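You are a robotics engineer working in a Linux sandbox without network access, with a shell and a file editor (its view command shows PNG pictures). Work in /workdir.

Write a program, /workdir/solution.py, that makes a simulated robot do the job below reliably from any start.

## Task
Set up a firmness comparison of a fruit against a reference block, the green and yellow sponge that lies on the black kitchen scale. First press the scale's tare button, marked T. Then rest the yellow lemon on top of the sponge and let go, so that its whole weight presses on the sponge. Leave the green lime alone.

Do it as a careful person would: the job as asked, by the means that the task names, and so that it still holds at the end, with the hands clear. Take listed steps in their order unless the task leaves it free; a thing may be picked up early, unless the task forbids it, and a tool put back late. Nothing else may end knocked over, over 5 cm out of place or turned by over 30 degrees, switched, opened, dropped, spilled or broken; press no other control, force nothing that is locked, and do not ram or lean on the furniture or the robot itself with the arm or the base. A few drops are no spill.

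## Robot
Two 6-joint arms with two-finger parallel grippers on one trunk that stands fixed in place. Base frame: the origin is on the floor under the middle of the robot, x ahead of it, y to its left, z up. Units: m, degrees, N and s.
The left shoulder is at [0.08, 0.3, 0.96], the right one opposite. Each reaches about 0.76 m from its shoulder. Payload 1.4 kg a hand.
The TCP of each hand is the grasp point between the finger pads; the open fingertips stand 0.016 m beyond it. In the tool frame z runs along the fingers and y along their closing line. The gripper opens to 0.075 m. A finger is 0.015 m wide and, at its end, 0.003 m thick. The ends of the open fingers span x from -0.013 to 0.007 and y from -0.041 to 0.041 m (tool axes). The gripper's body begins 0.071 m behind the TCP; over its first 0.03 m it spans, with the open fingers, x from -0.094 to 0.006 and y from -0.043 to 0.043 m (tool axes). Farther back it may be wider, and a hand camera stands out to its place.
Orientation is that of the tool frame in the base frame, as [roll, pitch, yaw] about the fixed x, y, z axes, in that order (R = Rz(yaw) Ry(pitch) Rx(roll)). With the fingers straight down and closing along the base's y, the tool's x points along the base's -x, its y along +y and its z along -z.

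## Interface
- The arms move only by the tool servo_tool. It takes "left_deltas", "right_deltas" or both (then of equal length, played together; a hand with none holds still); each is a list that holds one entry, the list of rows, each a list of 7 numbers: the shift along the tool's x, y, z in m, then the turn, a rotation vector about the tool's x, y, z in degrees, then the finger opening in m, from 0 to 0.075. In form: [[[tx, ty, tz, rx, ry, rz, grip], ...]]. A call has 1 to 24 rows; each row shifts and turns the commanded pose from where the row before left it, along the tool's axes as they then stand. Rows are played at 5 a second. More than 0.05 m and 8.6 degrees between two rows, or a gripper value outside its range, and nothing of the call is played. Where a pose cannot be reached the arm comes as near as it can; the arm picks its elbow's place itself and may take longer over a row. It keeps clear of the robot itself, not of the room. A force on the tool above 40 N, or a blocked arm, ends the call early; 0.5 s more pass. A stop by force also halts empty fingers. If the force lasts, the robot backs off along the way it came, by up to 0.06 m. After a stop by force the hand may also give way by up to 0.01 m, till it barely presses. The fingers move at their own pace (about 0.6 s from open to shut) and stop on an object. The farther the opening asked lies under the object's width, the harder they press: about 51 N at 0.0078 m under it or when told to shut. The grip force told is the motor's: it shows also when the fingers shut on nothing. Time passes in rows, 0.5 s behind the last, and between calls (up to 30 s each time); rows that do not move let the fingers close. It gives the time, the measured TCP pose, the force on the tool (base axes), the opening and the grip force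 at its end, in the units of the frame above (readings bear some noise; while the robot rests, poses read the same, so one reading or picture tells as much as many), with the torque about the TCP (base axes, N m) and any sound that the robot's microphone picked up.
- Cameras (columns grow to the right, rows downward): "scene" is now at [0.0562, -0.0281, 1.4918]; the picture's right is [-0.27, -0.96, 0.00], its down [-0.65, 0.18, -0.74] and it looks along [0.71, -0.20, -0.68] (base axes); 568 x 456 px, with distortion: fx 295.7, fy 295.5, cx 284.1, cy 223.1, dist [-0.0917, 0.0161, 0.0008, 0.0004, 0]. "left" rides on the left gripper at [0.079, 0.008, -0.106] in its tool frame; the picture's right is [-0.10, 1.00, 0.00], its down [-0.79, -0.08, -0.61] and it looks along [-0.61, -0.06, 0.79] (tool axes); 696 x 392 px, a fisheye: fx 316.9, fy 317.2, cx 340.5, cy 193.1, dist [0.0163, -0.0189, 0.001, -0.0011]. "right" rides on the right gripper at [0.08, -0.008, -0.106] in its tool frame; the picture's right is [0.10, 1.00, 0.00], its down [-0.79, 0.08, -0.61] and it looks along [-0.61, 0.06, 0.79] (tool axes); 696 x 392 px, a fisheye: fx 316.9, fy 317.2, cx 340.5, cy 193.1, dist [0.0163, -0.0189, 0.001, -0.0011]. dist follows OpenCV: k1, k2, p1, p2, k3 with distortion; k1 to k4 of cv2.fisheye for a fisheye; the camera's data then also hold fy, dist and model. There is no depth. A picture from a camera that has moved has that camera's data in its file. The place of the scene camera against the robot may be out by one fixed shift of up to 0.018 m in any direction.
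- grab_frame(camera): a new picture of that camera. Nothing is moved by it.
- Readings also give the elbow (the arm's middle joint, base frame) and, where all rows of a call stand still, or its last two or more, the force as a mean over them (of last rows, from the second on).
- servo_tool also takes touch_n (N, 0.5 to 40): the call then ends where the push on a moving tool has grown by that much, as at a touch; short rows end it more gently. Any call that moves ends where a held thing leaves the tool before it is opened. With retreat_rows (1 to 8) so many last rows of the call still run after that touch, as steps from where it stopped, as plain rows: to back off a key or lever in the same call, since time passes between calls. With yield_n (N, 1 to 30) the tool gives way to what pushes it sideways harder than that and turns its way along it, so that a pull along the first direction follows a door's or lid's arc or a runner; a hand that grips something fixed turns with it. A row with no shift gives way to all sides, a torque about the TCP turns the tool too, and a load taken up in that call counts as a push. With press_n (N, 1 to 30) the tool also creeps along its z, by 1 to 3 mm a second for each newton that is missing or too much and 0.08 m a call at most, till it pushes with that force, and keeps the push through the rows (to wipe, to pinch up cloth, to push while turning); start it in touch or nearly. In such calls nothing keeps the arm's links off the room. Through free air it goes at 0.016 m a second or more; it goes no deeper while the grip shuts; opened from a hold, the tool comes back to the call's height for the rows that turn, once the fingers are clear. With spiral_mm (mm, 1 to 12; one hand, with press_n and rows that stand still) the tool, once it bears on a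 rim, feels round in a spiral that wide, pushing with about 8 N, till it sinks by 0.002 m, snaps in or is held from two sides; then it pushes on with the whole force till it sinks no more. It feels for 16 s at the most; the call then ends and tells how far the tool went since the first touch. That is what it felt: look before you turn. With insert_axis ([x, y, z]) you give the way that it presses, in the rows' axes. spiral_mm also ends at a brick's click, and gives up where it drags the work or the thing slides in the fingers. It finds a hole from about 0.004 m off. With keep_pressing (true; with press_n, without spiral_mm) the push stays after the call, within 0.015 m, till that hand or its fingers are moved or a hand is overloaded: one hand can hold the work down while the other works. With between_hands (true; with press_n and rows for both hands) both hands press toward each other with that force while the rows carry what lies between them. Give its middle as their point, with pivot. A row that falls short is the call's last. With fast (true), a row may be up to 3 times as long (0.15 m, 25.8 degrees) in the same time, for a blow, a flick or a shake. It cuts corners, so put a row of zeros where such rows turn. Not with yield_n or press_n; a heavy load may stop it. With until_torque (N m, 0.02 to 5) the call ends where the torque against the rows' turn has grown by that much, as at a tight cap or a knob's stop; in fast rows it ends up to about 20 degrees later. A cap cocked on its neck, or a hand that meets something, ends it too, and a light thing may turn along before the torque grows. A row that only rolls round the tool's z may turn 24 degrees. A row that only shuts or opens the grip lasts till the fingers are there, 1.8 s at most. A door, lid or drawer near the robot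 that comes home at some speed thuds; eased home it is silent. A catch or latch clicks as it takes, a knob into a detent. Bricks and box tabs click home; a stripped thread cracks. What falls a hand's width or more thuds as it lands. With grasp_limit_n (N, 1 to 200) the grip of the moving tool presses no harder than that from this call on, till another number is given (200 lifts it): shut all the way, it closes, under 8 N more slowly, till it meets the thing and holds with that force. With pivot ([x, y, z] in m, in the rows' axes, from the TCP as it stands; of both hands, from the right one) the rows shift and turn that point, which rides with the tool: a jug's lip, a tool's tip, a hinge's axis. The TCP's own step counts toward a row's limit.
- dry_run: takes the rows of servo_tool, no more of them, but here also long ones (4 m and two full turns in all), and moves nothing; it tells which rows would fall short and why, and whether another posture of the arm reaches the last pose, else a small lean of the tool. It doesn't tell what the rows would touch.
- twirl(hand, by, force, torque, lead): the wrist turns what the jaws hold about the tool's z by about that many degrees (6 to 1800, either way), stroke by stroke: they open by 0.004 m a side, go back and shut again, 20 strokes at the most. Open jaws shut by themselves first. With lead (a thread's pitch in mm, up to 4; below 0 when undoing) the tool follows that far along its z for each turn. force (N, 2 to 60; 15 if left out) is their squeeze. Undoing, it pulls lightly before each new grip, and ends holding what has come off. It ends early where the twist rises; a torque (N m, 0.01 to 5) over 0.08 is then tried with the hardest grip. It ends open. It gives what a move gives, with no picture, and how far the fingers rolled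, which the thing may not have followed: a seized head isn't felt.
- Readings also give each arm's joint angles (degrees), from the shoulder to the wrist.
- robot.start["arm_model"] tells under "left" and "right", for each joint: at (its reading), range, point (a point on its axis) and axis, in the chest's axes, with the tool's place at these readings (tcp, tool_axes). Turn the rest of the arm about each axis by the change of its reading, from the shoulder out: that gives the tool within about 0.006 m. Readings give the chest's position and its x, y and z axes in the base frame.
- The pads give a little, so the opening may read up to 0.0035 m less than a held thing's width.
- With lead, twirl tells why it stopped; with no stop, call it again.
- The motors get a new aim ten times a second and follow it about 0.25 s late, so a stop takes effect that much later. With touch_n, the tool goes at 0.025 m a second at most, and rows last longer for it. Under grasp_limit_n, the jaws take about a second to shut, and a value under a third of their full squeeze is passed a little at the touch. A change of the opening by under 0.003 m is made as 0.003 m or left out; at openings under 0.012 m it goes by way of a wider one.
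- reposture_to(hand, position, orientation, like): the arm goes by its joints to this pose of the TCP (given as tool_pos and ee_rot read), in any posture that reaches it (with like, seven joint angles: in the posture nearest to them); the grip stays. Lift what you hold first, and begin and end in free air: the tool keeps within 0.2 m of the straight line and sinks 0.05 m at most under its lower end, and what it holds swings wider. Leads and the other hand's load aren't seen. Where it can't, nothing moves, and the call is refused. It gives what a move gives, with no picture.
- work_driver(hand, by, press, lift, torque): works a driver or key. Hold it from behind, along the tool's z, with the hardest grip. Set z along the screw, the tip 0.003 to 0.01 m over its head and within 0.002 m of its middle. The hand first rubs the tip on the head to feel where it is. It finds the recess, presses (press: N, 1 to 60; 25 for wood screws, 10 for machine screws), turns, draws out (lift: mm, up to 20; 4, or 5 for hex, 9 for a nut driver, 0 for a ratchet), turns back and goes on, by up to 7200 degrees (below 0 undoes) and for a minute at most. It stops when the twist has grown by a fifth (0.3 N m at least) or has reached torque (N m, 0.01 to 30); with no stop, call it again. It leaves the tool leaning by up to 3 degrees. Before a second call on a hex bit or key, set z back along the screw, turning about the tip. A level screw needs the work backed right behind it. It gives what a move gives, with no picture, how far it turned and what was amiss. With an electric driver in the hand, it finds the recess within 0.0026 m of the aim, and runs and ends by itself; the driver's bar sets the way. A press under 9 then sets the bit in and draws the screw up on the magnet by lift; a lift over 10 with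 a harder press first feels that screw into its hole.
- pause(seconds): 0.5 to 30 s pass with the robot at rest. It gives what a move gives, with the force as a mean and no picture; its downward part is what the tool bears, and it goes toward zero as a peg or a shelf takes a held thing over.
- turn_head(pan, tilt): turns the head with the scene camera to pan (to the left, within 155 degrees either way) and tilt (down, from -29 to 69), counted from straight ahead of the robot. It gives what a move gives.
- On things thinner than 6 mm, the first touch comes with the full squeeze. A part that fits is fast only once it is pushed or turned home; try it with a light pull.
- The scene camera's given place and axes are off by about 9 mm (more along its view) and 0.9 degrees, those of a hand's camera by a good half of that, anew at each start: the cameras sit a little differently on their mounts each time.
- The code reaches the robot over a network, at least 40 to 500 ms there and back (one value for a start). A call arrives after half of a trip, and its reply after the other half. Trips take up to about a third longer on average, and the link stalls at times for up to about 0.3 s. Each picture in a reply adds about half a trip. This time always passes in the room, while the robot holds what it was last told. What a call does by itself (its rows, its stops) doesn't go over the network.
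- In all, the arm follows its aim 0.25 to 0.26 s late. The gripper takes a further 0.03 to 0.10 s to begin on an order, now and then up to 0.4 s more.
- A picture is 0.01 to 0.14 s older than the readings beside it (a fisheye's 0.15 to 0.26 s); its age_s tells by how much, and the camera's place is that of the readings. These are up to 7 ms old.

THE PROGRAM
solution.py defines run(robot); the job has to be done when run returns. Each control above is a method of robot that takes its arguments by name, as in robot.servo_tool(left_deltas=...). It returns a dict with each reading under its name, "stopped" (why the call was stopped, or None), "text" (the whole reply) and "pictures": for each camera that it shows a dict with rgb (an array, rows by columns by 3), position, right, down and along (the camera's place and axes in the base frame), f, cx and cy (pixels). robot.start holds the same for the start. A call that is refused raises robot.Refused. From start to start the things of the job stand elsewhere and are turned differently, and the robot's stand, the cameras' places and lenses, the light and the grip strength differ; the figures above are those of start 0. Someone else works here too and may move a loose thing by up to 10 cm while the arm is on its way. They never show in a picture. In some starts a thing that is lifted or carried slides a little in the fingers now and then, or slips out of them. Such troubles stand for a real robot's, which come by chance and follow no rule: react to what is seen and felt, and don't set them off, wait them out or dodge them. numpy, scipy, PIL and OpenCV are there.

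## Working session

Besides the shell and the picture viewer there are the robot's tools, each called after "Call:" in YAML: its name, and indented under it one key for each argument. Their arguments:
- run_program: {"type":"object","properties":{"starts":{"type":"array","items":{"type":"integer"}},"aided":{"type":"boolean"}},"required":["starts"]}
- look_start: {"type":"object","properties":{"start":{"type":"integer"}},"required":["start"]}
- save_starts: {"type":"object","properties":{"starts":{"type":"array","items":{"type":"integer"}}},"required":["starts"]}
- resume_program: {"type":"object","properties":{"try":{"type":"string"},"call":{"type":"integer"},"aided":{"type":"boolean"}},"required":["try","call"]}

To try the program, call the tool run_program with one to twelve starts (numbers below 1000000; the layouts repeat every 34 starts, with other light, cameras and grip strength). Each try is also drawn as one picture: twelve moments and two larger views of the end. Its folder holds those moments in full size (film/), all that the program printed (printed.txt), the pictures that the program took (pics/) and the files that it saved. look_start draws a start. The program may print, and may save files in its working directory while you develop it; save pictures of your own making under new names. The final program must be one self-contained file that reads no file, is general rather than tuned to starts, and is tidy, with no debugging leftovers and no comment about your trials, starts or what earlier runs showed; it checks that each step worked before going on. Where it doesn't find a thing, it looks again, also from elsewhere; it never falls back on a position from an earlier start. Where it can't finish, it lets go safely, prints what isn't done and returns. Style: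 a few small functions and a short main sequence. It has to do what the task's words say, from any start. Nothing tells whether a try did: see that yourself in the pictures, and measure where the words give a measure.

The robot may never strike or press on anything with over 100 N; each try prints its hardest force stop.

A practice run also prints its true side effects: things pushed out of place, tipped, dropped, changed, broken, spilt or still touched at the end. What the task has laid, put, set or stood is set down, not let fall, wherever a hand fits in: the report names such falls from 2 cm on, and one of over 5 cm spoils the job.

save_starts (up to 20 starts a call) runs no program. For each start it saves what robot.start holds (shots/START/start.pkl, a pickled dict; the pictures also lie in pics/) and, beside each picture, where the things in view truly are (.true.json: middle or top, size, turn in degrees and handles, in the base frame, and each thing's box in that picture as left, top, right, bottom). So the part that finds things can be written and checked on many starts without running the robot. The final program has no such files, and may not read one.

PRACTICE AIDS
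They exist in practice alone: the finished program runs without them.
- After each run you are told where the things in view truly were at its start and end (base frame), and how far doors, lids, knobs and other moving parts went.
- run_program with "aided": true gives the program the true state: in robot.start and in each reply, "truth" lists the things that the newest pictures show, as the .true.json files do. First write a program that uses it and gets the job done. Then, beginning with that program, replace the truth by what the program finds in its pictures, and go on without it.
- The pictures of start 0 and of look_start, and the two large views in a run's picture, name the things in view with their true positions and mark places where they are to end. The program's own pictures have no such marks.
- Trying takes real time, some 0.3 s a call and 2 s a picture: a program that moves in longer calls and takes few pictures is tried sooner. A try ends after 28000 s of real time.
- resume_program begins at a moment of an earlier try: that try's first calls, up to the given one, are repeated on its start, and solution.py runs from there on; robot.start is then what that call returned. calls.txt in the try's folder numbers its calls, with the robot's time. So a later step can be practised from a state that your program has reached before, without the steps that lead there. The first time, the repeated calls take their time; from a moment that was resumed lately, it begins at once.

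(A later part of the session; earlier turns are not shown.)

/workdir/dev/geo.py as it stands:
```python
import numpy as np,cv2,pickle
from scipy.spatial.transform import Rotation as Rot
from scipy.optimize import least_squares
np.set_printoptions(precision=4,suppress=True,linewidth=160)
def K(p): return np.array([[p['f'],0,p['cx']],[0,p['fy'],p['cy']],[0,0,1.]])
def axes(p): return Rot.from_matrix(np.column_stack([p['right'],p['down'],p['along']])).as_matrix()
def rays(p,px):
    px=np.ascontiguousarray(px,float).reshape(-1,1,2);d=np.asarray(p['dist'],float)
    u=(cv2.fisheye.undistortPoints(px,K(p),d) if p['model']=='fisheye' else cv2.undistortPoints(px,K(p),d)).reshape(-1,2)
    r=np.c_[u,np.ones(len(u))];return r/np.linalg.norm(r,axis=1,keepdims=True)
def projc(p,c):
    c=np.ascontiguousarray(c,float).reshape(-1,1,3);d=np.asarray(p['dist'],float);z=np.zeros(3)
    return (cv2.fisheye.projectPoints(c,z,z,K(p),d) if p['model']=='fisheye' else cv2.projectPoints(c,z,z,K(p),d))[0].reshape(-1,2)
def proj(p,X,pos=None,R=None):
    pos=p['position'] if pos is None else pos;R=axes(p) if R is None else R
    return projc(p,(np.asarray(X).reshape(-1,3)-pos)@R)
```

Call:
run_program:
  starts: [0,3,5,7,9,17,22,24,26,27,31,33]
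  aided: true

```text
start 0: the program ran to its end; ended at 58 s after 26 calls; force stops 0; side effects: none; picture: runs/004_start0/film.png
truly, at the start (base frame, m): kitchen scale tare button middle [0.531, 0.019, 0.929], slid to -0.0 (shut 0.0, open 0.002); lemon middle [0.546, -0.067, 0.938]; sponge middle [0.635, 0.074, 0.944]; lime middle [0.507, 0.234, 0.933]; measuring jug middle [0.51, -0.315, 0.982], turned -90.0 degrees; top sink run drawer middle [0.624, 0.105, 0.787], slid to 0.0 (shut 0.0, open 0.475); kitchen scale middle [0.617, 0.074, 0.919], turned -90.0 degrees; right sink run cupboard door middle [0.426, -0.445, 0.515], turned to 0.0 degrees (shut 0.0, open 94.0); kettle switch middle [0.649, -0.503, 0.948], turned to 0.0 degrees (shut 0.0, open 14.0); second sink run drawer middle [0.624, 0.105, 0.641], slid to 0.0 (shut 0.0, open 0.475)
truly, at the end (base frame, m): kitchen scale tare button middle [0.531, 0.019, 0.929], slid to -0.0 (shut 0.0, open 0.002); lemon middle [0.546, -0.067, 0.938]; sponge middle [0.635, 0.074, 0.944]; measuring jug middle [0.51, -0.315, 0.982], turned -90.0 degrees; lime middle [0.507, 0.234, 0.933]
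truly, parts that move: kitchen scale tare button slides from 0 (shut) to 2 (open) mm: -0 at the start, -0 to -0 on the way, -0 at the end; top sink run drawer slides from 0 (shut) to 475 (open) mm: 0 at the start, 0 to 0 on the way, 0 at the end; right sink run cupboard door turns from 0 (shut) to 94 (open) degrees: 0 at the start, 0 to 0 on the way, 0 at the end; kettle switch turns from 0 (shut) to 14 (open) degrees: 0 at the start, 0 to 0 on the way, 0 at the end; second sink run drawer slides from 0 (shut) to 475 (open) mm: 0 at the start, 0 to 0 on the way, 0 at the end; kettle lid turns from 0 (shut) to 82 (open) degrees: -0 at the start, -0 to -0 on the way, -0 at the end
left aim [0.2886 0.3008 1.04  ] lag [ 0.4  0.7 -3.7] [0.  0.7 0.1] [-0.3, -0.8, -3.5] 1.9
left aim [0.2425 0.4825 1.1602] lag [ 0.3213 -1.1787 -5.3273] [-1.   1.  -0.6] [0.7, -0.5, -2.6] 5.1
right aim [ 0.2795 -0.2439  1.04  ] lag [ 0.1  0.2 -3.6] [0.3 0.6 0.4] [-1.8, -0.7, -4.9] 7.2
right aim [ 0.2425 -0.4825  1.1602] lag [ 0.0213  1.2787 -5.3273] [0.8 0.8 0.1] [0.8, 2.2, -4.6] 11.0
tilt 36 [30.8204 36.7261 46.0989 61.175   0.     -0.    ]
left aim [0.4558 0.0639 1.2076] lag [-0.5921  1.0308 -0.441 ] [-0.  -0.2  0.1] [-5.1, 3.1, -8.3] 20.9
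left aim [0.5058 0.0341 1.0415] lag [-0.1612  0.6424  2.8492] [-0.4 -0.6  0.1] [-8.9, 4.4, -5.6] 23.4
left aim [0.5058 0.0341 1.0415] lag [0.0388 0.5424 2.9492] [-0.3 -0.5  0.1] [0.5, -0.1, 1.0] 25.3
left aim [0.5229 0.0238 0.9739] lag [-0.2236  0.4816  7.6557] [-0.3 -0.5  0. ] [1.6, -0.2, 2.2] 27.8
left aim [0.5058 0.0341 1.0415] lag [ 2.1388 -0.3576 -1.5508] [-0.1 -0.1  0. ] [-6.2, 3.1, -4.3] 29.6
left aim [0.2425 0.4825 1.1602] lag [ 1.6213  0.1213 -1.2273] [ 0.1  0.1 -0.7] [0.2, 0.0, 1.0] 38.2
tilt 40 [34.1091 36.3473 49.1532 54.4994  0.     -0.    ]
right aim [ 0.4559 -0.0318  1.2117] lag [-1.4367 -2.0609  0.7232] [ 0.1  0.1 -0.1] [-1.7, -1.0, 0.1] 46.4
right aim [0.5044 0.001  1.0393] lag [ 0.8105 -0.8772  8.1978] [ 0.7 -0.9 -0.1] [-9.7, -5.7, -4.7] 48.9
right aim [ 0.2425 -0.4825  1.1602] lag [3.6213 0.4787 0.2727] [-0.1 -0.2  0.4] [0.4, -0.6, 2.5] 58.0

start 3: the program ran to its end; ended at 59 s after 26 calls; force stops 0; side effects: none; picture: runs/004_start3/film.png
truly, at the start (base frame, m): kitchen scale tare button middle [0.531, 0.054, 0.929], slid to -0.0 (shut 0.0, open 0.002); lemon middle [0.564, -0.088, 0.938]; sponge middle [0.635, 0.109, 0.944]; lime middle [0.507, 0.269, 0.933]; measuring jug middle [0.51, -0.265, 0.982], turned -90.0 degrees; top sink run drawer middle [0.624, 0.155, 0.787], slid to 0.0 (shut 0.0, open 0.475); kitchen scale middle [0.617, 0.109, 0.919], turned -90.0 degrees; kettle switch middle [0.649, -0.453, 0.948], turned to 0.0 degrees (shut 0.0, open 14.0); right sink run cupboard door middle [0.426, -0.395, 0.515], turned to 0.0 degrees (shut 0.0, open 94.0); kettle base middle [0.721, -0.368, 0.921], turned -70.0 degrees; second sink run drawer middle [0.624, 0.155, 0.641], slid to 0.0 (shut 0.0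, open 0.475); kettle middle [0.732, -0.398, 1.024], turned -70.0 degrees
truly, at the end (base frame, m): kitchen scale tare button middle [0.531, 0.054, 0.929], slid to -0.0 (shut 0.0, open 0.002); lemon middle [0.564, -0.088, 0.938]; sponge middle [0.635, 0.109, 0.944]; measuring jug middle [0.51, -0.265, 0.982], turned -90.0 degrees; lime middle [0.507, 0.269, 0.933]
truly, parts that move: kitchen scale tare button slides from 0 (shut) to 2 (open) mm: -0 at the start, -0 to -0 on the way, -0 at the end; top sink run drawer slides from 0 (shut) to 475 (open) mm: 0 at the start, 0 to 0 on the way, 0 at the end; kettle switch turns from 0 (shut) to 14 (open) degrees: 0 at the start, 0 to 0 on the way, 0 at the end; right sink run cupboard door turns from 0 (shut) to 94 (open) degrees: 0 at the start, 0 to 0 on the way, 0 at the end; second sink run drawer slides from 0 (shut) to 475 (open) mm: 0 at the start, 0 to 0 on the way, 0 at the end; kettle lid turns from 0 (shut) to 82 (open) degrees: -0 at the start, -0 to -0 on the way, -0 at the end
left aim [0.2858 0.3001 1.04  ] lag [ 0.1 -1.3 -3.3] [ 0.   0.6 -0.1] [-0.5, 0.6, -2.7] 1.9
left aim [0.2425 0.4825 1.1602] lag [-2.3787 -0.3787 -3.8273] [-0.7  1.  -0.1] [1.8, -1.7, -3.6] 5.2
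right aim [ 0.2867 -0.2985  1.04  ] lag [ 0.2 -0.5 -6.6] [-0.1  0.8  0. ] [-2.2, 0.8, -4.1] 7.2
right aim [ 0.2425 -0.4825  1.1602] lag [ 0.5213  1.9787 -3.5273] [0.7 1.  0.3] [0.4, 1.6, -3.4] 10.5
tilt 34 [27.5777 34.4646 48.7275 62.8079 -0.      0.    ]
left aim [0.4552 0.0936 1.2032] lag [-3.4785  1.999   0.0857] [0.  0.3 0. ] [-5.0, 2.3, -6.0] 20.4
left aim [0.5062 0.0669 1.0425] lag [-0.517  -1.744   5.6481] [-0.3 -0.5 -0.1] [-10.1, 5.5, -7.2] 23.1
left aim [0.5062 0.0669 1.0425] lag [ 0.283  -0.844   5.7481] [-0.3 -0.5 -0. ] [-2.5, 1.4, -0.2] 25.0
left aim [0.5231 0.0581 0.9743] lag [-1.3695 -0.6421  8.6354] [-0.3 -0.6  0.1] [4.3, -2.6, 2.6] 27.5
left aim [0.5062 0.0669 1.0425] lag [-0.017   0.056  -1.9519] [0.1 0.3 0.1] [-0.6, -0.3, -0.9] 29.4
left aim [0.2425 0.4825 1.1602] lag [-0.7787 -1.2787  0.5727] [ 0.1 -0.1 -0.1] [0.7, 2.2, 4.7] 38.0
tilt 42 [36.9282 40.0537 44.2294 53.7168  0.      0.    ]
right aim [ 0.4569 -0.0017  1.2171] lag [-1.867   0.2178  1.7759] [ 0.1 -0.   0.1] [4.7, 3.4, 6.7] 46.6
right aim [0.5043 0.0339 1.0382] lag [ 0.4448 -0.2988  5.5428] [ 0.2 -0.4 -0.1] [0.6, 0.2, 1.0] 49.1
right aim [ 0.2425 -0.4825  1.1602] lag [ 1.6213 -2.3213  0.5727] [-0.3  0.1  0.1] [1.8, -1.5, 3.4] 58.7

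start 5: the program ran to its end; ended at 51 s after 26 calls; force stops 0; side effects: none; picture: runs/004_start5/film.png
truly, at the start (base frame, m): kitchen scale tare button middle [0.531, 0.058, 0.929], slid to -0.0 (shut 0.0, open 0.002); lemon middle [0.607, -0.04, 0.938]; sponge middle [0.635, 0.113, 0.944]; lime middle [0.507, 0.273, 0.933]; measuring jug middle [0.51, -0.265, 0.982], turned -90.0 degrees; top sink run drawer middle [0.624, 0.155, 0.787], slid to 0.0 (shut 0.0, open 0.475); kitchen scale middle [0.617, 0.113, 0.919], turned -90.0 degrees; kettle switch middle [0.649, -0.453, 0.948], turned to 0.0 degrees (shut 0.0, open 14.0); right sink run cupboard door middle [0.426, -0.395, 0.515], turned to 0.0 degrees (shut 0.0, open 94.0); kettle base middle [0.721, -0.368, 0.921], turned -70.0 degrees; second sink run drawer middle [0.624, 0.155, 0.641], slid to 0.0 (shut 0.0, open 0.475); kettle middle [0.732, -0.398, 1.024], turned -70.0 degrees
truly, at the end (base frame, m): kitchen scale tare button middle [0.531, 0.058, 0.929], slid to -0.0 (shut 0.0, open 0.002); lemon middle [0.607, -0.04, 0.938]; sponge middle [0.635, 0.113, 0.944]; measuring jug middle [0.51, -0.265, 0.982], turned -90.0 degrees; lime middle [0.507, 0.273, 0.933]; kettle switch middle [0.649, -0.453, 0.948], turned to 0.0 degrees (shut 0.0, open 14.0)
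truly, parts that move: kitchen scale tare button slides from 0 (shut) to 2 (open) mm: -0 at the start, -0 to -0 on the way, -0 at the end; top sink run drawer slides from 0 (shut) to 475 (open) mm: 0 at the start, 0 to 0 on the way, 0 at the end; kettle switch turns from 0 (shut) to 14 (open) degrees: 0 at the start, 0 to 0 on the way, 0 at the end; right sink run cupboard door turns from 0 (shut) to 94 (open) degrees: 0 at the start, 0 to 0 on the way, 0 at the end; second sink run drawer slides from 0 (shut) to 475 (open) mm: 0 at the start, 0 to 0 on the way, 0 at the end; kettle lid turns from 0 (shut) to 82 (open) degrees: -0 at the start, -0 to -0 on the way, -0 at the end
left aim [0.2861 0.2979 1.04  ] lag [-1.2 -1.1 -4.5] [ 0.1  0.6 -0.2] [-0.1, 0.4, -0.8] 1.8
left aim [0.2425 0.4825 1.1602] lag [-2.2787 -1.9787 -3.8273] [-0.8  0.9 -0. ] [-1.5, -2.0, -5.5] 4.8
right aim [ 0.2882 -0.2981  1.04  ] lag [-0.7  0.4 -2.5] [-0.1  0.8  0.2] [-0.4, -0.4, -1.6] 6.6
right aim [ 0.2425 -0.4825  1.1602] lag [ 1.1213  2.3787 -4.5273] [0.7 0.8 0.5] [0.8, -1.7, 2.4] 9.8
tilt 34 [27.1941 33.8197 49.7765 62.4038  0.     -0.    ]
left aim [0.455  0.097  1.2026] lag [-3.6143  0.7585 -1.9834] [0.2 0.4 0. ] [-4.0, 1.2, -3.5] 18.3
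left aim [0.5061 0.0708 1.0425] lag [-0.7309  0.0223  1.5481] [-0.2 -0.1  0.1] [-6.4, 2.7, -3.6] 20.3
left aim [0.5061 0.0708 1.0425] lag [-0.2309 -0.3777  1.0481] [-0.2 -0.1  0.1] [-2.4, 1.7, -1.0] 21.7
left aim [0.523  0.0621 0.9743] lag [-0.6419 -0.5889  7.6354] [-0.3 -0.6  0.2] [0.5, -0.9, 2.7] 23.9
left aim [0.5061 0.0708 1.0425] lag [ 1.5691 -0.0777 -4.0519] [0.1 0.3 0.2] [-8.0, 3.8, -4.8] 25.3
left aim [0.2425 0.4825 1.1602] lag [ 0.2213 -0.9787  0.9727] [ 0.1 -0.  -0.3] [0.6, -0.1, 0.5] 33.1
tilt 44 [37.2379 37.1056 50.5795 48.3149 -0.      0.    ]
right aim [0.4564 0.0013 1.2164] lag [-1.0231 -3.7153 -0.0954] [-0.3 -0.  -0.1] [-5.8, -5.1, -7.4] 40.7
right aim [0.5033 0.037  1.037 ] lag [-0.2481 -0.6822 10.333 ] [ 0.9 -0.8  0.1] [-6.9, -5.4, -2.9] 42.5
right aim [ 0.2425 -0.4825  1.1602] lag [1.6213 0.6787 0.6727] [0.  0.1 0.3] [0.1, 0.1, -2.7] 51.2

start 7: the program ran to its end; ended at 54 s after 26 calls; force stops 0; side effects: none; picture: runs/004_start7/film.png
truly, at the start (base frame, m): kitchen scale tare button middle [0.481, -0.007, 0.929], slid to -0.0 (shut 0.0, open 0.002); lemon middle [0.59, -0.136, 0.938]; sponge middle [0.585, 0.048, 0.944]; lime middle [0.457, 0.208, 0.933]; measuring jug middle [0.46, -0.365, 0.982], turned -90.0 degrees; kettle switch middle [0.599, -0.553, 0.948], turned to 0.0 degrees (shut 0.0, open 14.0); kitchen scale middle [0.567, 0.048, 0.919], turned -90.0 degrees; top sink run drawer middle [0.574, 0.055, 0.787], slid to 0.0 (shut 0.0, open 0.475); kettle lid middle [0.673, -0.471, 1.125], turned to -0.0 degrees (shut 0.0, open 82.0); kettle middle [0.682, -0.498, 1.024], turned -70.0 degrees; kettle base middle [0.671, -0.468, 0.921], turned -70.0 degrees
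truly, at the end (base frame, m): kitchen scale tare button middle [0.481, -0.007, 0.929], slid to -0.0 (shut 0.0, open 0.002); lemon middle [0.59, -0.136, 0.938]; sponge middle [0.585, 0.048, 0.944]; measuring jug middle [0.46, -0.365, 0.982], turned -90.0 degrees; kettle switch middle [0.599, -0.553, 0.948], turned to 0.0 degrees (shut 0.0, open 14.0); kettle lid middle [0.673, -0.471, 1.125], turned to -0.0 degrees (shut 0.0, open 82.0); lime middle [0.457, 0.208, 0.933]
truly, parts that move: kitchen scale tare button slides from 0 (shut) to 2 (open) mm: -0 at the start, -0 to -0 on the way, -0 at the end; kettle switch turns from 0 (shut) to 14 (open) degrees: 0 at the start, 0 to 0 on the way, 0 at the end; top sink run drawer slides from 0 (shut) to 475 (open) mm: 0 at the start, 0 to 0 on the way, 0 at the end; kettle lid turns from 0 (shut) to 82 (open) degrees: -0 at the start, -0 to -0 on the way, -0 at the end; second sink run drawer slides from 0 (shut) to 475 (open) mm: 0 at the start, 0 to 0 on the way, 0 at the end
left aim [0.2832 0.3002 1.04  ] lag [ 1.2 -0.3  1.6] [-0.   0.2 -0. ] [1.4, 0.1, 2.0] 1.1
left aim [0.2425 0.4825 1.1602] lag [-0.9787 -0.9787 -4.4273] [-0.6  0.9  0.3] [0.6, -2.1, -4.1] 4.2
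right aim [ 0.2174 -0.4642  1.04  ] lag [-0.7 -0.5  0.4] [ 0.2  0.6 -0.2] [3.8, -2.1, 3.4] 5.3
right aim [ 0.2425 -0.4825  1.1602] lag [ 0.5213  1.4787 -4.8273] [0.9 1.  0.8] [0.5, 1.7, -5.0] 8.2
tilt 32 [36.1001 34.697  47.3164 65.9866 -0.      0.    ]
left aim [0.4132 0.0424 1.2011] lag [-4.4379  0.4868 -0.5685] [0.1 0.8 0.3] [-5.4, 2.5, -6.8] 17.9
left aim [0.4596 0.0086 1.0434] lag [-0.9916 -0.4114  7.2976] [-0.2 -0.7  0.2] [1.2, -0.9, 3.8] 19.9
left aim [0.4596 0.0086 1.0434] lag [-0.4916 -0.0114  3.9976] [-0.1 -0.3  0.3] [-4.3, 3.1, -3.8] 21.6
left aim [ 0.4741 -0.002   0.9746] lag [ 0.6507 -0.7956  7.3312] [-0.3 -0.5  0.4] [1.3, -1.2, 2.7] 23.9
left aim [0.4596 0.0086 1.0434] lag [ 2.5084 -1.4114 -2.0024] [0.1 0.  0.4] [-9.0, 5.9, -6.9] 25.5
left aim [0.2425 0.4825 1.1602] lag [ 0.1213 -1.0787  0.6727] [0.1 0.3 0.3] [-0.8, -2.1, -2.3] 34.2
tilt 30 [34.8364 35.8179 44.5015 69.6806 -0.      0.    ]
right aim [ 0.4135 -0.054   1.1996] lag [-0.9693 -1.4012  0.3599] [-0.1 -0.   0. ] [-4.6, -3.8, -7.7] 42.2
right aim [ 0.4605 -0.0213  1.0443] lag [-0.1804  0.4809  3.0987] [ 0.5 -0.4  0.1] [-1.7, -1.5, -0.9] 44.4
right aim [ 0.2425 -0.4825  1.1602] lag [ 1.7213  0.7787 -1.6273] [-0.3  0.3  0.7] [3.5, 0.0, 3.5] 53.4

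start 9: the program ran to its end; ended at 58 s after 25 calls; force stops 0; side effects: none; picture: runs/004_start9/film.png
truly, at the start (base frame, m): kitchen scale tare button middle [0.481, 0.141, 0.929], slid to -0.0 (shut 0.0, open 0.002); lemon middle [0.554, -0.025, 0.938]; sponge middle [0.585, 0.196, 0.944]; lime middle [0.457, 0.356, 0.933]; measuring jug middle [0.46, -0.365, 0.982], turned -90.0 degrees; kitchen scale middle [0.567, 0.196, 0.919], turned -90.0 degrees; kettle switch middle [0.599, -0.553, 0.948], turned to 0.0 degrees (shut 0.0, open 14.0); top sink run drawer middle [0.574, 0.055, 0.787], slid to 0.0 (shut 0.0, open 0.475); kettle lid middle [0.673, -0.471, 1.125], turned to -0.0 degrees (shut 0.0, open 82.0); kettle middle [0.682, -0.498, 1.024], turned -70.0 degrees
truly, at the end (base frame, m): kitchen scale tare button middle [0.481, 0.141, 0.929], slid to -0.0 (shut 0.0, open 0.002); lemon middle [0.554, -0.025, 0.938]; sponge middle [0.585, 0.196, 0.944]; measuring jug middle [0.46, -0.365, 0.982], turned -90.0 degrees; lime middle [0.457, 0.356, 0.933]; kettle switch middle [0.599, -0.553, 0.948], turned to 0.0 degrees (shut 0.0, open 14.0); kettle lid middle [0.673, -0.471, 1.125], turned to -0.0 degrees (shut 0.0, open 82.0)
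truly, parts that move: kitchen scale tare button slides from 0 (shut) to 2 (open) mm: -0 at the start, -0 to -0 on the way, -0 at the end; kettle switch turns from 0 (shut) to 14 (open) degrees: 0 at the start, 0 to 0 on the way, 0 at the end; top sink run drawer slides from 0 (shut) to 475 (open) mm: 0 at the start, 0 to 0 on the way, 0 at the end; kettle lid turns from 0 (shut) to 82 (open) degrees: -0 at the start, -0 to -0 on the way, -0 at the end; second sink run drawer slides from 0 (shut) to 475 (open) mm: 0 at the start, 0 to 0 on the way, 0 at the end
left aim [0.2856 0.2998 1.04  ] lag [ 0.4 -0.1  0.2] [ 0.2  0.4 -0. ] [3.5, -0.3, 2.7] 1.1
left aim [0.2425 0.4825 1.1602] lag [-1.1787 -1.1787 -4.8273] [-0.6  1.1 -0.1] [3.3, 0.2, 2.3] 4.5
right aim [ 0.2179 -0.4608  1.04  ] lag [ 0.7 -0.6  0.4] [ 0.   0.6 -0.2] [1.5, -0.8, -0.8] 6.0
right aim [ 0.2425 -0.4825  1.1602] lag [ 0.5213  2.1787 -5.4273] [0.8 0.8 0.7] [-1.2, 1.3, -5.4] 9.1
tilt 30 [20.6902 17.325  72.1159 60.559  -0.      0.    ]
left aim [0.4076 0.1687 1.1781] lag [-3.0982  1.8782 -2.2723] [0.3 0.5 0.1] [-3.2, 1.2, -6.1] 17.6
left aim [0.4576 0.1498 1.0443] lag [-1.4124 -0.1329  3.7987] [-0.2 -0.6 -0.1] [-4.3, 1.9, -1.9] 20.4
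left aim [0.4576 0.1498 1.0443] lag [-1.0124 -0.3329  2.1987] [-0.1 -0.3 -0.1] [-2.7, 1.1, -1.4] 22.6
left aim [0.4735 0.1438 0.9749] lag [-0.616   0.2735  5.8436] [-0.1 -0.4 -0. ] [-1.7, 0.0, 1.7] 25.2
left aim [0.4576 0.1498 1.0443] lag [ 0.6876 -1.0329 -6.9013] [ 0.3  0.8 -0.1] [-2.6, 0.4, -4.0] 27.4
left aim [0.2425 0.4825 1.1602] lag [ 1.5213 -1.1787  0.4727] [ 0.1  0.1 -0.1] [1.5, -0.1, 1.8] 34.9
tilt 46 [46.3291 40.02   47.1227 46.8573  0.      0.    ]
right aim [0.4151 0.0719 1.221 ] lag [-4.3514 -0.8185 -0.5119] [ 0.1  0.4 -0.2] [-6.3, -6.4, -8.2] 44.1
right aim [0.4562 0.115  1.0357] lag [-2.0643  1.6156  4.9671] [ 0.6 -0.7 -0.2] [-6.4, -6.4, -2.9] 47.1
right aim [ 0.2425 -0.4825  1.1602] lag [-0.3787  0.0787 -1.3273] [-0.1 -0.1 -0.1] [-0.5, 2.1, -2.3] 57.3

start 17: the program ran to its end; ended at 48 s after 25 calls; force stops 0; side effects: none; picture: runs/004_start17/film.png
truly, at the start (base frame, m): kitchen scale tare button middle [0.481, 0.151, 0.929], slid to -0.0 (shut 0.0, open 0.002); lemon middle [0.583, 0.004, 0.938]; sponge middle [0.585, 0.206, 0.944]; lime middle [0.457, 0.366, 0.933]; measuring jug middle [0.46, -0.315, 0.982], turned -90.0 degrees; kitchen scale middle [0.567, 0.206, 0.919], turned -90.0 degrees; kettle switch middle [0.599, -0.503, 0.948], turned to 0.0 degrees (shut 0.0, open 14.0); top sink run drawer middle [0.574, 0.105, 0.787], slid to 0.0 (shut 0.0, open 0.475); kettle middle [0.682, -0.448, 1.024], turned -70.0 degrees; kettle lid middle [0.673, -0.421, 1.125], turned to -0.0 degrees (shut 0.0, open 82.0)
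truly, at the end (base frame, m): kitchen scale tare button middle [0.481, 0.151, 0.929], slid to -0.0 (shut 0.0, open 0.002); lemon middle [0.583, 0.004, 0.938]; sponge middle [0.585, 0.206, 0.944]; measuring jug middle [0.46, -0.315, 0.982], turned -90.0 degrees; lime middle [0.457, 0.366, 0.933]; kettle switch middle [0.599, -0.503, 0.948], turned to 0.0 degrees (shut 0.0, open 14.0); kettle lid middle [0.673, -0.421, 1.125], turned to -0.0 degrees (shut 0.0, open 82.0)
truly, parts that move: kitchen scale tare button slides from 0 (shut) to 2 (open) mm: -0 at the start, -0 to -0 on the way, -0 at the end; kettle switch turns from 0 (shut) to 14 (open) degrees: 0 at the start, 0 to 0 on the way, 0 at the end; top sink run drawer slides from 0 (shut) to 475 (open) mm: 0 at the start, 0 to 0 on the way, 0 at the end; kettle lid turns from 0 (shut) to 82 (open) degrees: -0 at the start, -0 to -0 on the way, -0 at the end; second sink run drawer slides from 0 (shut) to 475 (open) mm: 0 at the start, 0 to 0 on the way, 0 at the end
left aim [0.2836 0.2992 1.04  ] lag [ 1.4 -0.1  1.2] [0.1 0.1 0. ] [2.6, 0.3, 1.8] 1.0
left aim [0.2425 0.4825 1.1602] lag [-0.1787 -1.1787 -3.8273] [-0.6  1.   0.3] [0.3, -1.0, -4.3] 4.0
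right aim [ 0.2179 -0.4606  1.04  ] lag [ 0.7 -0.4 -0.2] [-0.5  0.5 -0.3] [2.0, -1.5, 2.6] 5.1
right aim [ 0.2425 -0.4825  1.1602] lag [-0.2787  0.9787 -4.8273] [0.8 1.1 0.4] [1.3, 2.1, -3.9] 8.0
tilt 30 [19.4899 16.481  73.225  60.294  -0.      0.    ]
left aim [0.4072 0.1771 1.1769] lag [-1.6299  0.9913 -1.8944] [ 0.1  0.6 -0.1] [1.7, -1.1, 3.4] 15.1
left aim [0.4574 0.1593 1.0443] lag [-1.7325 -0.841   6.3987] [-0.1 -0.6 -0.1] [4.1, -1.0, 3.5] 17.2
left aim [0.4574 0.1593 1.0443] lag [-0.9325 -0.241   5.4987] [-0.1 -0.5 -0.1] [-1.9, -0.1, -0.8] 18.6
left aim [0.4735 0.1537 0.9749] lag [ 0.0416 -0.3691  7.6436] [-0.2 -0.7 -0.1] [-0.3, -0.4, 3.1] 20.9
left aim [0.4574 0.1593 1.0443] lag [ 1.0675 -0.541  -6.3013] [0.3 0.6 0. ] [-1.5, 0.6, -3.3] 22.4
left aim [0.2425 0.4825 1.1602] lag [-1.2787 -1.2787 -0.8273] [-0.4  0.2  0.2] [0.1, -1.4, -3.2] 29.1
tilt 48 [46.9704 39.0944 50.1896 42.7161  0.     -0.    ]
right aim [0.4151 0.0804 1.2219] lag [-3.7636 -1.865  -2.1982] [ 0.1  0.6 -0.1] [-3.9, -2.7, -5.3] 37.2
right aim [0.4556 0.1238 1.0345] lag [-2.5448  1.362   2.8435] [ 0.3 -0.3  0. ] [0.1, 0.1, 2.2] 39.1
right aim [ 0.2425 -0.4825  1.1602] lag [-2.3787  1.7787 -3.3273] [ 0.1  0.2 -0.3] [0.2, 1.3, 0.0] 48.2

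start 22: the program ran to its end; ended at 50 s after 26 calls; force stops 0; side effects: none; picture: runs/004_start22/film.png
truly, at the start (base frame, m): kitchen scale tare button middle [0.443, 0.01, 0.929], slid to -0.0 (shut 0.0, open 0.002); lemon middle [0.466, -0.226, 0.938]; sponge middle [0.547, 0.065, 0.944]; lime middle [0.419, 0.225, 0.933]; measuring jug middle [0.51, -0.415, 0.982], turned -90.0 degrees; kitchen scale middle [0.529, 0.065, 0.919], turned -90.0 degrees; top sink run drawer middle [0.624, 0.005, 0.787], slid to 0.0 (shut 0.0, open 0.475); orange middle [0.723, -0.147, 0.953]
truly, at the end (base frame, m): kitchen scale tare button middle [0.443, 0.01, 0.929], slid to -0.0 (shut 0.0, open 0.002); lemon middle [0.466, -0.226, 0.938]; sponge middle [0.547, 0.065, 0.944]; measuring jug middle [0.51, -0.415, 0.982], turned -90.0 degrees; lime middle [0.419, 0.225, 0.933]
truly, parts that move: kitchen scale tare button slides from 0 (shut) to 2 (open) mm: -0 at the start, -0 to -0 on the way, -0 at the end; top sink run drawer slides from 0 (shut) to 475 (open) mm: 0 at the start, 0 to 0 on the way, 0 at the end; second sink run drawer slides from 0 (shut) to 475 (open) mm: 0 at the start, 0 to 0 on the way, 0 at the end
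left aim [0.2799 0.2448 1.04  ] lag [ 0.1  0.1 -3.8] [ 0.1  0.8 -0.2] [-2.2, 0.7, -4.0] 1.8
left aim [0.2425 0.4825 1.1602] lag [-0.1787 -1.9787 -5.9273] [-0.8  0.8  0.2] [0.7, -1.7, -4.2] 5.3
right aim [ 0.287  -0.3028  1.04  ] lag [-0.4  0.7 -4.7] [0.  0.6 0.1] [-0.4, -0.4, -3.6] 7.1
right aim [ 0.2425 -0.4825  1.1602] lag [-0.5787  1.2787 -3.9273] [0.5 0.8 0.4] [0.6, -2.0, 1.4] 10.3
tilt 30 [37.1323 25.2932 60.9982 63.7085  0.     -0.    ]
left aim [0.379  0.0585 1.1885] lag [-2.678   2.1238 -0.5897] [0.3 0.6 0.2] [-4.1, 3.5, -6.5] 18.5
left aim [0.4231 0.0251 1.0443] lag [-1.7689 -0.8914  5.8987] [-0.4 -0.6 -0.1] [-7.0, 5.6, -4.9] 20.3
left aim [0.4231 0.0251 1.0443] lag [-0.0689 -1.0914  1.4987] [-0.2 -0.2 -0. ] [1.3, -2.1, 1.0] 21.6
left aim [0.4366 0.0148 0.9749] lag [ 0.078  -1.0293  7.1436] [-0.5 -0.5  0.1] [1.2, -1.9, 3.7] 23.8
left aim [0.4231 0.0251 1.0443] lag [ 1.6311 -1.0914 -7.8013] [0.5 0.8 0.1] [-1.2, 2.0, -5.0] 25.0
left aim [0.2425 0.4825 1.1602] lag [ 0.8213 -1.8787  1.8727] [ 0.3 -0.2 -0. ] [1.1, -1.8, -1.1] 32.8
tilt 30 [38.9867 28.9164 55.5544 65.5292 -0.      0.    ]
right aim [ 0.38   -0.041   1.1927] lag [-2.9991 -1.9071  0.1819] [ 0.1  0.1 -0.1] [-4.0, -4.7, -8.4] 39.8
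right aim [ 0.4236 -0.0057  1.0443] lag [-1.0677 -0.8715  2.1987] [ 0.4 -0.2 -0.1] [-7.0, -6.6, -6.6] 41.7
right aim [ 0.2425 -0.4825  1.1602] lag [ 0.7213 -0.1213 -2.0273] [-0.2  0.2  0.4] [1.6, -0.5, 0.7] 49.7

start 24: the program ran to its end; ended at 53 s after 26 calls; force stops 0; side effects: none; picture: runs/004_start24/film.png
truly, at the start (base frame, m): kitchen scale tare button middle [0.494, 0.06, 0.929], slid to -0.0 (shut 0.0, open 0.002); lemon middle [0.468, -0.109, 0.938]; sponge middle [0.598, 0.115, 0.944]; lime middle [0.47, 0.275, 0.933]; measuring jug middle [0.51, -0.365, 0.982], turned -90.0 degrees; kitchen scale middle [0.58, 0.115, 0.919], turned -90.0 degrees; top sink run drawer middle [0.624, 0.055, 0.787], slid to 0.0 (shut 0.0, open 0.475); kettle switch middle [0.649, -0.553, 0.948], turned to 0.0 degrees (shut 0.0, open 14.0); right sink run cupboard door middle [0.426, -0.495, 0.515], turned to 0.0 degrees (shut 0.0, open 94.0); kettle base middle [0.721, -0.468, 0.921], turned -70.0 degrees
truly, at the end (base frame, m): kitchen scale tare button middle [0.494, 0.06, 0.929], slid to -0.0 (shut 0.0, open 0.002); lemon middle [0.468, -0.109, 0.938]; sponge middle [0.598, 0.115, 0.944]; measuring jug middle [0.51, -0.365, 0.982], turned -90.0 degrees; lime middle [0.47, 0.275, 0.933]
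truly, parts that move: kitchen scale tare button slides from 0 (shut) to 2 (open) mm: -0 at the start, -0 to -0 on the way, -0 at the end; top sink run drawer slides from 0 (shut) to 475 (open) mm: 0 at the start, 0 to 0 on the way, 0 at the end; kettle switch turns from 0 (shut) to 14 (open) degrees: 0 at the start, 0 to 0 on the way, 0 at the end; right sink run cupboard door turns from 0 (shut) to 94 (open) degrees: 0 at the start, 0 to 0 on the way, 0 at the end; second sink run drawer slides from 0 (shut) to 475 (open) mm: 0 at the start, 0 to 0 on the way, 0 at the end
left aim [0.2863 0.3004 1.04  ] lag [-1.3 -0.3 -3.7] [-0.   0.5 -0. ] [-0.9, -0.2, -2.6] 1.8
left aim [0.2425 0.4825 1.1602] lag [ 1.0213  0.4213 -3.0273] [-0.6  0.7  0.1] [3.7, -0.4, 4.7] 4.8
right aim [ 0.2871 -0.3004  1.04  ] lag [ 0.4  0.1 -4.9] [0.1 0.6 0.1] [-2.4, 1.3, -3.3] 6.8
right aim [ 0.2425 -0.4825  1.1602] lag [ 0.2213  0.3787 -4.0273] [0.7 0.9 0.7] [0.5, 1.2, -3.1] 9.9
tilt 30 [28.9424 29.9145 54.0118 66.0738  0.     -0.    ]
left aim [0.4229 0.0993 1.1938] lag [-3.2011  2.3826 -1.7165] [0.2 0.5 0.1] [-2.3, -0.4, -2.5] 18.3
left aim [0.4721 0.0721 1.0443] lag [-0.9223  1.8018  4.1987] [-0.2 -0.6  0.2] [-9.5, 4.2, -6.0] 20.3
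left aim [0.4721 0.0721 1.0443] lag [-0.8223  1.9018  4.1987] [-0.1 -0.6  0.2] [-2.1, 0.0, 0.2] 21.8
left aim [0.487  0.0639 0.9749] lag [-0.0991  1.4286  6.3436] [-0.2 -0.6  0.3] [-1.4, 0.3, 1.2] 24.0
left aim [0.4721 0.0721 1.0443] lag [ 1.6777  0.8018 -1.9013] [ 0.1 -0.2  0.2] [-5.1, 3.8, -4.3] 25.5
left aim [0.2425 0.4825 1.1602] lag [ 2.8213 -0.6787 -0.4273] [ 0.2  0.2 -0.1] [1.3, -0.5, -0.3] 33.1
tilt 38 [39.6755 38.4901 44.3134 59.1965  0.     -0.    ]
right aim [0.4251 0.0029 1.2115] lag [ 0.2547 -4.3855  3.4355] [-0.1 -0.  -0.2] [2.0, 1.9, 3.7] 41.2
right aim [0.4703 0.0403 1.0404] lag [ 1.7929 -3.5469  6.6995] [ 0.7 -0.5 -0.2] [4.6, 2.4, 2.9] 43.3
right aim [ 0.2425 -0.4825  1.1602] lag [ 1.4213 -0.6213  0.3727] [-0.1 -0.1  0.5] [1.9, -0.2, 3.2] 52.4

start 26: the program ran to its end; ended at 50 s after 26 calls; force stops 0; side effects: none; picture: runs/004_start26/film.png
truly, at the start (base frame, m): kitchen scale tare button middle [0.531, -0.071, 0.929], slid to -0.0 (shut 0.0, open 0.002); lemon middle [0.426, -0.206, 0.938]; sponge middle [0.635, -0.016, 0.944]; measuring jug middle [0.51, -0.415, 0.982], turned -90.0 degrees; lime middle [0.507, 0.144, 0.933]; kitchen scale middle [0.617, -0.016, 0.919], turned -90.0 degrees; top sink run drawer middle [0.624, 0.005, 0.787], slid to 0.0 (shut 0.0, open 0.475)
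truly, at the end (base frame, m): kitchen scale tare button middle [0.531, -0.071, 0.929], slid to -0.0 (shut 0.0, open 0.002); lemon middle [0.426, -0.206, 0.938]; sponge middle [0.635, -0.016, 0.944]; measuring jug middle [0.51, -0.415, 0.982], turned -90.0 degrees
truly, parts that move: kitchen scale tare button slides from 0 (shut) to 2 (open) mm: -0 at the start, -0 to -0 on the way, -0 at the end; top sink run drawer slides from 0 (shut) to 475 (open) mm: 0 at the start, 0 to 0 on the way, 0 at the end; second sink run drawer slides from 0 (shut) to 475 (open) mm: 0 at the start, 0 to 0 on the way, 0 at the end; kettle lid turns from 0 (shut) to 82 (open) degrees: -0 at the start, -0 to -0 on the way, -0 at the end
left aim [0.287  0.3023 1.04  ] lag [ 1.2 -0.8 -3.8] [-0.   0.5 -0. ] [3.6, 0.6, 0.4] 1.8
left aim [0.2425 0.4825 1.1602] lag [-1.5787 -0.2787 -4.7273] [-0.7  1.3 -0.3] [1.8, -0.6, 1.1] 4.7
right aim [ 0.2872 -0.3016  1.04  ] lag [-1.1 -0.6 -4. ] [ 0.1  0.5 -0.3] [-3.4, -0.1, -4.4] 6.5
right aim [ 0.2425 -0.4825  1.1602] lag [ 1.5213  2.8787 -4.9273] [0.7 0.8 0.4] [-1.0, 0.5, -6.0] 9.6
tilt 44 [38.227  40.0308 45.6575 50.3118  0.     -0.    ]
left aim [ 0.457  -0.0127  1.2191] lag [-3.0338  4.2379 -3.2235] [0.6 0.2 0.1] [-2.5, 2.4, -3.2] 18.6
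left aim [ 0.5037 -0.0495  1.037 ] lag [-0.315  1.008  6.433] [-0.5 -0.6 -0.2] [-9.9, 8.0, -6.1] 20.4
left aim [ 0.5037 -0.0495  1.037 ] lag [0.985 1.308 3.533] [-0.3 -0.3 -0.1] [-4.7, 4.0, -3.1] 21.7
left aim [ 0.5223 -0.0641  0.9725] lag [-0.8688  2.6226  7.2906] [-0.4 -0.3 -0.1] [0.3, -0.6, 1.7] 23.6
left aim [ 0.5037 -0.0495  1.037 ] lag [  0.985   1.708 -10.867] [ 0.4  0.7 -0. ] [4.7, -4.6, 1.5] 24.9
left aim [0.2425 0.4825 1.1602] lag [-1.5787 -0.2787 -2.7273] [ 0.1  0.3 -0.1] [1.3, -2.1, -0.1] 33.3
tilt 32 [25.929  35.691  45.6753 66.6337 -0.      0.    ]
right aim [ 0.4554 -0.1077  1.202 ] lag [-1.4312 -1.4585  0.7152] [ 0.1 -0.1 -0.1] [-6.1, -3.2, -7.5] 40.1
right aim [ 0.5072 -0.0826  1.0434] lag [-0.8712  0.8855  4.4976] [ 0.3 -0.5  0.1] [4.3, 0.8, 3.0] 42.3
right aim [ 0.2425 -0.4825  1.1602] lag [ 3.6213 -1.2213  0.0727] [ 0.2 -0.   0.2] [2.9, -0.6, 3.0] 50.1

start 27: the program ran to its end; ended at 49 s after 26 calls; force stops 0; side effects: none; picture: runs/004_start27/film.png
truly, at the start (base frame, m): kitchen scale tare button middle [0.512, 0.01, 0.929], slid to -0.0 (shut 0.0, open 0.002); lemon middle [0.556, -0.223, 0.938]; sponge middle [0.616, 0.065, 0.944]; lime middle [0.488, 0.225, 0.933]; measuring jug middle [0.46, -0.415, 0.982], turned -90.0 degrees; kitchen scale middle [0.598, 0.065, 0.919], turned -90.0 degrees; kettle switch middle [0.599, -0.603, 0.948], turned to 0.0 degrees (shut 0.0, open 14.0)
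truly, at the end (base frame, m): kitchen scale tare button middle [0.512, 0.01, 0.929], slid to -0.0 (shut 0.0, open 0.002); lemon middle [0.556, -0.223, 0.938]; sponge middle [0.616, 0.065, 0.944]; measuring jug middle [0.46, -0.415, 0.982], turned -90.0 degrees; lime middle [0.488, 0.225, 0.933]; kettle switch middle [0.599, -0.603, 0.948], turned to 0.0 degrees (shut 0.0, open 14.0); kettle lid middle [0.673, -0.521, 1.125], turned to -0.0 degrees (shut 0.0, open 82.0)
truly, parts that move: kitchen scale tare button slides from 0 (shut) to 2 (open) mm: -0 at the start, -0 to -0 on the way, -0 at the end; kettle switch turns from 0 (shut) to 14 (open) degrees: 0 at the start, 0 to 0 on the way, 0 at the end; kettle lid turns from 0 (shut) to 82 (open) degrees: -0 at the start, -0 to -0 on the way, -0 at the end; top sink run drawer slides from 0 (shut) to 475 (open) mm: 0 at the start, 0 to 0 on the way, 0 at the end; second sink run drawer slides from 0 (shut) to 475 (open) mm: 0 at the start, 0 to 0 on the way, 0 at the end
left aim [0.2864 0.3002 1.04  ] lag [1.  0.4 0. ] [0.1 0.4 0. ] [5.0, -1.5, 4.4] 1.1
left aim [0.2425 0.4825 1.1602] lag [ 1.4213 -2.3787 -4.6273] [-0.8  0.9 -0.3] [0.0, -2.0, -3.9] 4.1
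right aim [ 0.2168 -0.4631  1.04  ] lag [-0.1  0.6  1.1] [ 0.   0.7 -0.2] [4.0, -0.8, 3.5] 5.0
right aim [ 0.2425 -0.4825  1.1602] lag [ 0.0213  3.5787 -3.1273] [0.9 1.  0.5] [1.0, -0.1, -0.2] 7.8
tilt 34 [32.6839 36.5532 45.2763 64.1704  0.     -0.    ]
left aim [0.4397 0.0564 1.2052] lag [-3.0152  0.0226  1.3449] [ 0.2  0.1 -0.2] [-6.3, 5.0, -10.2] 16.4
left aim [0.4885 0.0251 1.0425] lag [ 0.2326 -0.8983  3.5481] [-0.4 -0.3 -0.1] [-9.4, 6.5, -6.6] 18.3
left aim [0.4885 0.0251 1.0425] lag [ 1.2326 -1.7983  2.6481] [-0.4 -0.2 -0.1] [-3.8, 2.2, -1.4] 19.6
left aim [0.5045 0.0148 0.9743] lag [ 0.9304 -1.3315  3.6354] [-0.2 -0.1 -0.1] [-3.5, 1.3, -0.4] 21.8
left aim [0.4885 0.0251 1.0425] lag [ 2.9326 -1.9983  7.1481] [-0.7 -0.9 -0.1] [-6.1, 2.9, -3.9] 23.2
left aim [0.2425 0.4825 1.1602] lag [ 4.0213 -1.3787 -0.2273] [ 0.2  0.2 -0.4] [-0.5, -0.3, -3.0] 31.4
tilt 36 [34.4439 36.5889 46.3278 61.0832  0.     -0.    ]
right aim [ 0.4398 -0.0395  1.2075] lag [-0.8963 -1.2798 -1.8165] [-0.2  0.2 -0.2] [-7.0, -4.6, -10.1] 38.8
right aim [ 0.4878 -0.0066  1.0415] lag [-1.3633  0.4225  4.2492] [ 0.4 -0.7 -0. ] [-2.7, -2.1, -0.6] 40.5
right aim [ 0.2425 -0.4825  1.1602] lag [-0.3787 -1.5213 -1.6273] [-0.  -0.2  0.1] [0.8, 1.4, -2.4] 48.7

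start 31: the program ran to its end; ended at 59 s after 26 calls; force stops 0; side effects: none; picture: runs/004_start31/film.png
truly, at the start (base frame, m): kitchen scale tare button middle [0.531, 0.037, 0.929], slid to -0.0 (shut 0.0, open 0.002); lemon middle [0.458, -0.066, 0.938]; sponge middle [0.635, 0.092, 0.944]; lime middle [0.507, 0.252, 0.933]; measuring jug middle [0.51, -0.465, 0.982], turned -90.0 degrees; kitchen scale middle [0.617, 0.092, 0.919], turned -90.0 degrees; top sink run drawer middle [0.624, -0.045, 0.787], slid to 0.0 (shut 0.0, open 0.475)
truly, at the end (base frame, m): kitchen scale tare button middle [0.531, 0.037, 0.929], slid to -0.0 (shut 0.0, open 0.002); lemon middle [0.458, -0.066, 0.938]; sponge middle [0.635, 0.092, 0.944]; measuring jug middle [0.51, -0.465, 0.982], turned -90.0 degrees; lime middle [0.507, 0.252, 0.933]
truly, parts that move: kitchen scale tare button slides from 0 (shut) to 2 (open) mm: -0 at the start, -0 to -0 on the way, -0 at the end; top sink run drawer slides from 0 (shut) to 475 (open) mm: 0 at the start, 0 to 0 on the way, 0 at the end; second sink run drawer slides from 0 (shut) to 475 (open) mm: 0 at the start, 0 to 0 on the way, 0 at the end
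left aim [0.2878 0.3    1.04  ] lag [ 0.5  1.2 -3.8] [0.  0.8 0.1] [-2.7, 0.7, -3.8] 1.9
left aim [0.2425 0.4825 1.1602] lag [-0.3787 -2.0787 -4.1273] [-0.8  0.5 -0.6] [-0.2, -2.7, -6.2] 5.2
right aim [ 0.2871 -0.3002  1.04  ] lag [-1.8  0.7 -2.7] [-0.   0.7  0.1] [1.7, -2.1, -0.8] 7.2
right aim [ 0.2425 -0.4825  1.1602] lag [-0.2787  1.2787 -1.9273] [0.5 0.6 0.4] [1.3, -0.6, 1.0] 10.4
tilt 34 [29.1784 37.5053 43.6758 64.8189 -0.      0.    ]
left aim [0.4559 0.0789 1.206 ] lag [-1.0866  0.5577  0.8148] [-0.  -0.2  0.3] [-5.5, 3.5, -8.0] 20.7
left aim [0.5066 0.0506 1.0425] lag [0.3117 0.8688 2.8481] [-0.2 -0.3  0.1] [-4.3, 1.2, -2.1] 23.2
left aim [0.5066 0.0506 1.0425] lag [ 0.1117  0.6688 -4.0519] [ 0.1  0.3 -0. ] [4.3, -2.4, 1.5] 25.2
left aim [0.5232 0.0414 0.9743] lag [-0.4882 -0.162   5.1354] [-0.1 -0.3 -0. ] [4.4, -2.5, 3.7] 27.6
left aim [0.5066 0.0506 1.0425] lag [ 1.6117 -0.5312  7.9481] [-0.4 -0.7 -0. ] [-8.4, 4.8, -5.4] 29.6
left aim [0.2425 0.4825 1.1602] lag [ 3.3213 -0.2787  0.7727] [ 0.3  0.1 -0.4] [1.2, -1.3, -3.1] 38.4
tilt 42 [35.5837 36.3087 50.5251 51.1661 -0.      0.    ]
right aim [ 0.4561 -0.0166  1.2137] lag [-2.0757 -1.3917  1.4235] [ 0.  -0.2  0.2] [3.6, 2.9, 4.7] 46.9
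right aim [0.5038 0.0175 1.0382] lag [-1.2909  0.6681  6.5428] [ 0.5 -0.6  0.4] [1.2, 1.3, 0.9] 49.5
right aim [ 0.2425 -0.4825  1.1602] lag [ 0.5213 -1.2213  0.4727] [-0.1  0.1  0.3] [0.7, 1.7, -2.8] 58.9

start 33: the program ran to its end; ended at 55 s after 25 calls; force stops 0; side effects: none; picture: runs/004_start33/film.png
truly, at the start (base frame, m): kitchen scale tare button middle [0.441, 0.11, 0.929], slid to -0.0 (shut 0.0, open 0.002); lemon middle [0.443, -0.062, 0.938]; sponge middle [0.545, 0.165, 0.944]; lime middle [0.417, 0.325, 0.933]; measuring jug middle [0.46, -0.315, 0.982], turned -90.0 degrees; kitchen scale middle [0.527, 0.165, 0.919], turned -90.0 degrees; kettle switch middle [0.599, -0.503, 0.948], turned to 0.0 degrees (shut 0.0, open 14.0); top sink run drawer middle [0.574, 0.105, 0.787], slid to 0.0 (shut 0.0, open 0.475); kettle middle [0.682, -0.448, 1.024], turned -70.0 degrees; kettle lid middle [0.673, -0.421, 1.125], turned to -0.0 degrees (shut 0.0, open 82.0); kettle base middle [0.671, -0.418, 0.921], turned -70.0 degrees
truly, at the end (base frame, m): kitchen scale tare button middle [0.441, 0.11, 0.929], slid to -0.0 (shut 0.0, open 0.002); lemon middle [0.443, -0.062, 0.938]; sponge middle [0.545, 0.165, 0.944]; lime middle [0.417, 0.325, 0.933]; measuring jug middle [0.46, -0.315, 0.982], turned -90.0 degrees; kettle switch middle [0.599, -0.503, 0.948], turned to 0.0 degrees (shut 0.0, open 14.0); kettle lid middle [0.673, -0.421, 1.125], turned to -0.0 degrees (shut 0.0, open 82.0)
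truly, parts that move: kitchen scale tare button slides from 0 (shut) to 2 (open) mm: -0 at the start, -0 to -0 on the way, -0 at the end; kettle switch turns from 0 (shut) to 14 (open) degrees: 0 at the start, 0 to 0 on the way, 0 at the end; top sink run drawer slides from 0 (shut) to 475 (open) mm: 0 at the start, 0 to 0 on the way, 0 at the end; kettle lid turns from 0 (shut) to 82 (open) degrees: -0 at the start, -0 to -0 on the way, -0 at the end; second sink run drawer slides from 0 (shut) to 475 (open) mm: 0 at the start, 0 to 0 on the way, 0 at the end
left aim [0.2859 0.2975 1.04  ] lag [ 0.9 -0.2 -0.2] [ 0.   0.3 -0.2] [3.0, -0.2, 3.5] 1.1
left aim [0.2425 0.4825 1.1602] lag [ 2.0213 -1.9787 -5.4273] [-0.9  1.  -0.4] [0.4, -2.0, -3.7] 4.4
right aim [ 0.218 -0.461  1.04 ] lag [ 0.4 -0.5  0.3] [-0.3  0.3 -0.2] [2.0, -1.7, 2.4] 5.7
right aim [ 0.2425 -0.4825  1.1602] lag [-0.1787  1.4787 -4.8273] [0.8 0.7 0.5] [0.2, 1.0, -1.8] 8.8
tilt 30 [26.5049 11.523  79.4736 59.0035  0.      0.    ]
left aim [0.3721 0.1444 1.1697] lag [-3.0016  3.6412 -2.9478] [0.5 0.6 0.1] [-3.5, 1.9, -5.1] 16.7
left aim [0.4186 0.1212 1.0443] lag [-2.9276  1.0432  0.7987] [-0.1 -0.3 -0.1] [-2.3, 2.2, -2.0] 19.3
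left aim [0.4186 0.1212 1.0443] lag [-2.2276  0.4432  1.5987] [ 0.  -0.1 -0.1] [-1.4, 1.4, -0.6] 21.4
left aim [0.4338 0.1136 0.9749] lag [-0.9408 -0.5702  5.2436] [-0.2 -0.7 -0.1] [0.3, 1.0, 3.2] 23.9
left aim [0.4186 0.1212 1.0443] lag [ 0.4724  0.1432 -7.8013] [ 0.4  0.7 -0. ] [2.1, -0.3, -2.3] 26.0
left aim [0.2425 0.4825 1.1602] lag [ 1.0213 -0.9787 -1.4273] [ 0.2  0.2 -0.4] [1.4, -2.1, -1.2] 33.2
tilt 38 [47.0997 36.8818 47.0198 58.0984 -0.      0.    ]
right aim [0.3803 0.0447 1.21  ] lag [-1.875  -0.1529 -0.0316] [-0.   0.  -0.1] [3.1, 4.9, 6.2] 42.2
right aim [0.42   0.0875 1.0404] lag [-1.4452 -0.2502  7.0995] [ 0.5 -0.5  0. ] [-7.3, -8.0, -4.8] 44.8
right aim [ 0.2425 -0.4825  1.1602] lag [-0.2787  1.4787 -1.2273] [-0.2 -0.1  0. ] [1.3, 0.7, 0.4] 54.8
```

```bash
cd /workdir; cat > dev/t4.py <<'E'
import sys;sys.path.insert(0,'dev')
from geo import *
import glob
from scipy import ndimage as ni
ims=[]
for s in (0,3,9,22,24,27):
    L=pickle.load(open(f'runs/004_start{s}/log.pkl','rb'))
    p=[r['pictures']['scene'] for n,k,r in L[1:] if 'scene' in r['pictures']][0]
    xs=np.arange(.95,.25,-.0025);ys=np.arange(.55,-.6,-.0025)
    X=np.stack([*np.meshgrid(xs,ys,indexing='ij'),np.full((len(xs),len(ys)),.91)],-1)
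    u=proj(p,X).reshape(len(xs),len(ys),2).astype(np.float32)
    top=cv2.remap(p['rgb'],u[...,0],u[...,1],cv2.INTER_LINEAR)
    g=np.log(p['rgb'].astype(np.float32).mean(2)+10)
    e=ni.gaussian_gradient_magnitude(g,1.0)
    e=cv2.remap(e,u[...,0],u[...,1],cv2.INTER_LINEAR)
    ims.append(np.hstack([top[...,::-1],cv2.applyColorMap(np.clip(e/.04*255,0,255).astype(np.uint8),cv2.COLORMAP_JET)]))
cv2.imwrite('dev/z.png',np.vstack([np.hstack(ims[i:i+2]) for i in (0,2,4)]))
ims=[]
for s in (3,22,24,27):
    L=pickle.load(open(f'runs/004_start{s}/log.pkl','rb'))
    P=[list(r['pictures'].values())[0]['rgb'][::-1,::-1,::-1] for n,k,r in L[2:] if r['pictures']][1:]
    ims.append(np.hstack([P[i] for i in (1,2,3,6)]))
cv2.imwrite('dev/z2.png',cv2.resize(np.vstack(ims),None,fx=.65,fy=.65,interpolation=cv2.INTER_AREA))
E
python3 dev/t4.py
```

```text
(no output)
```

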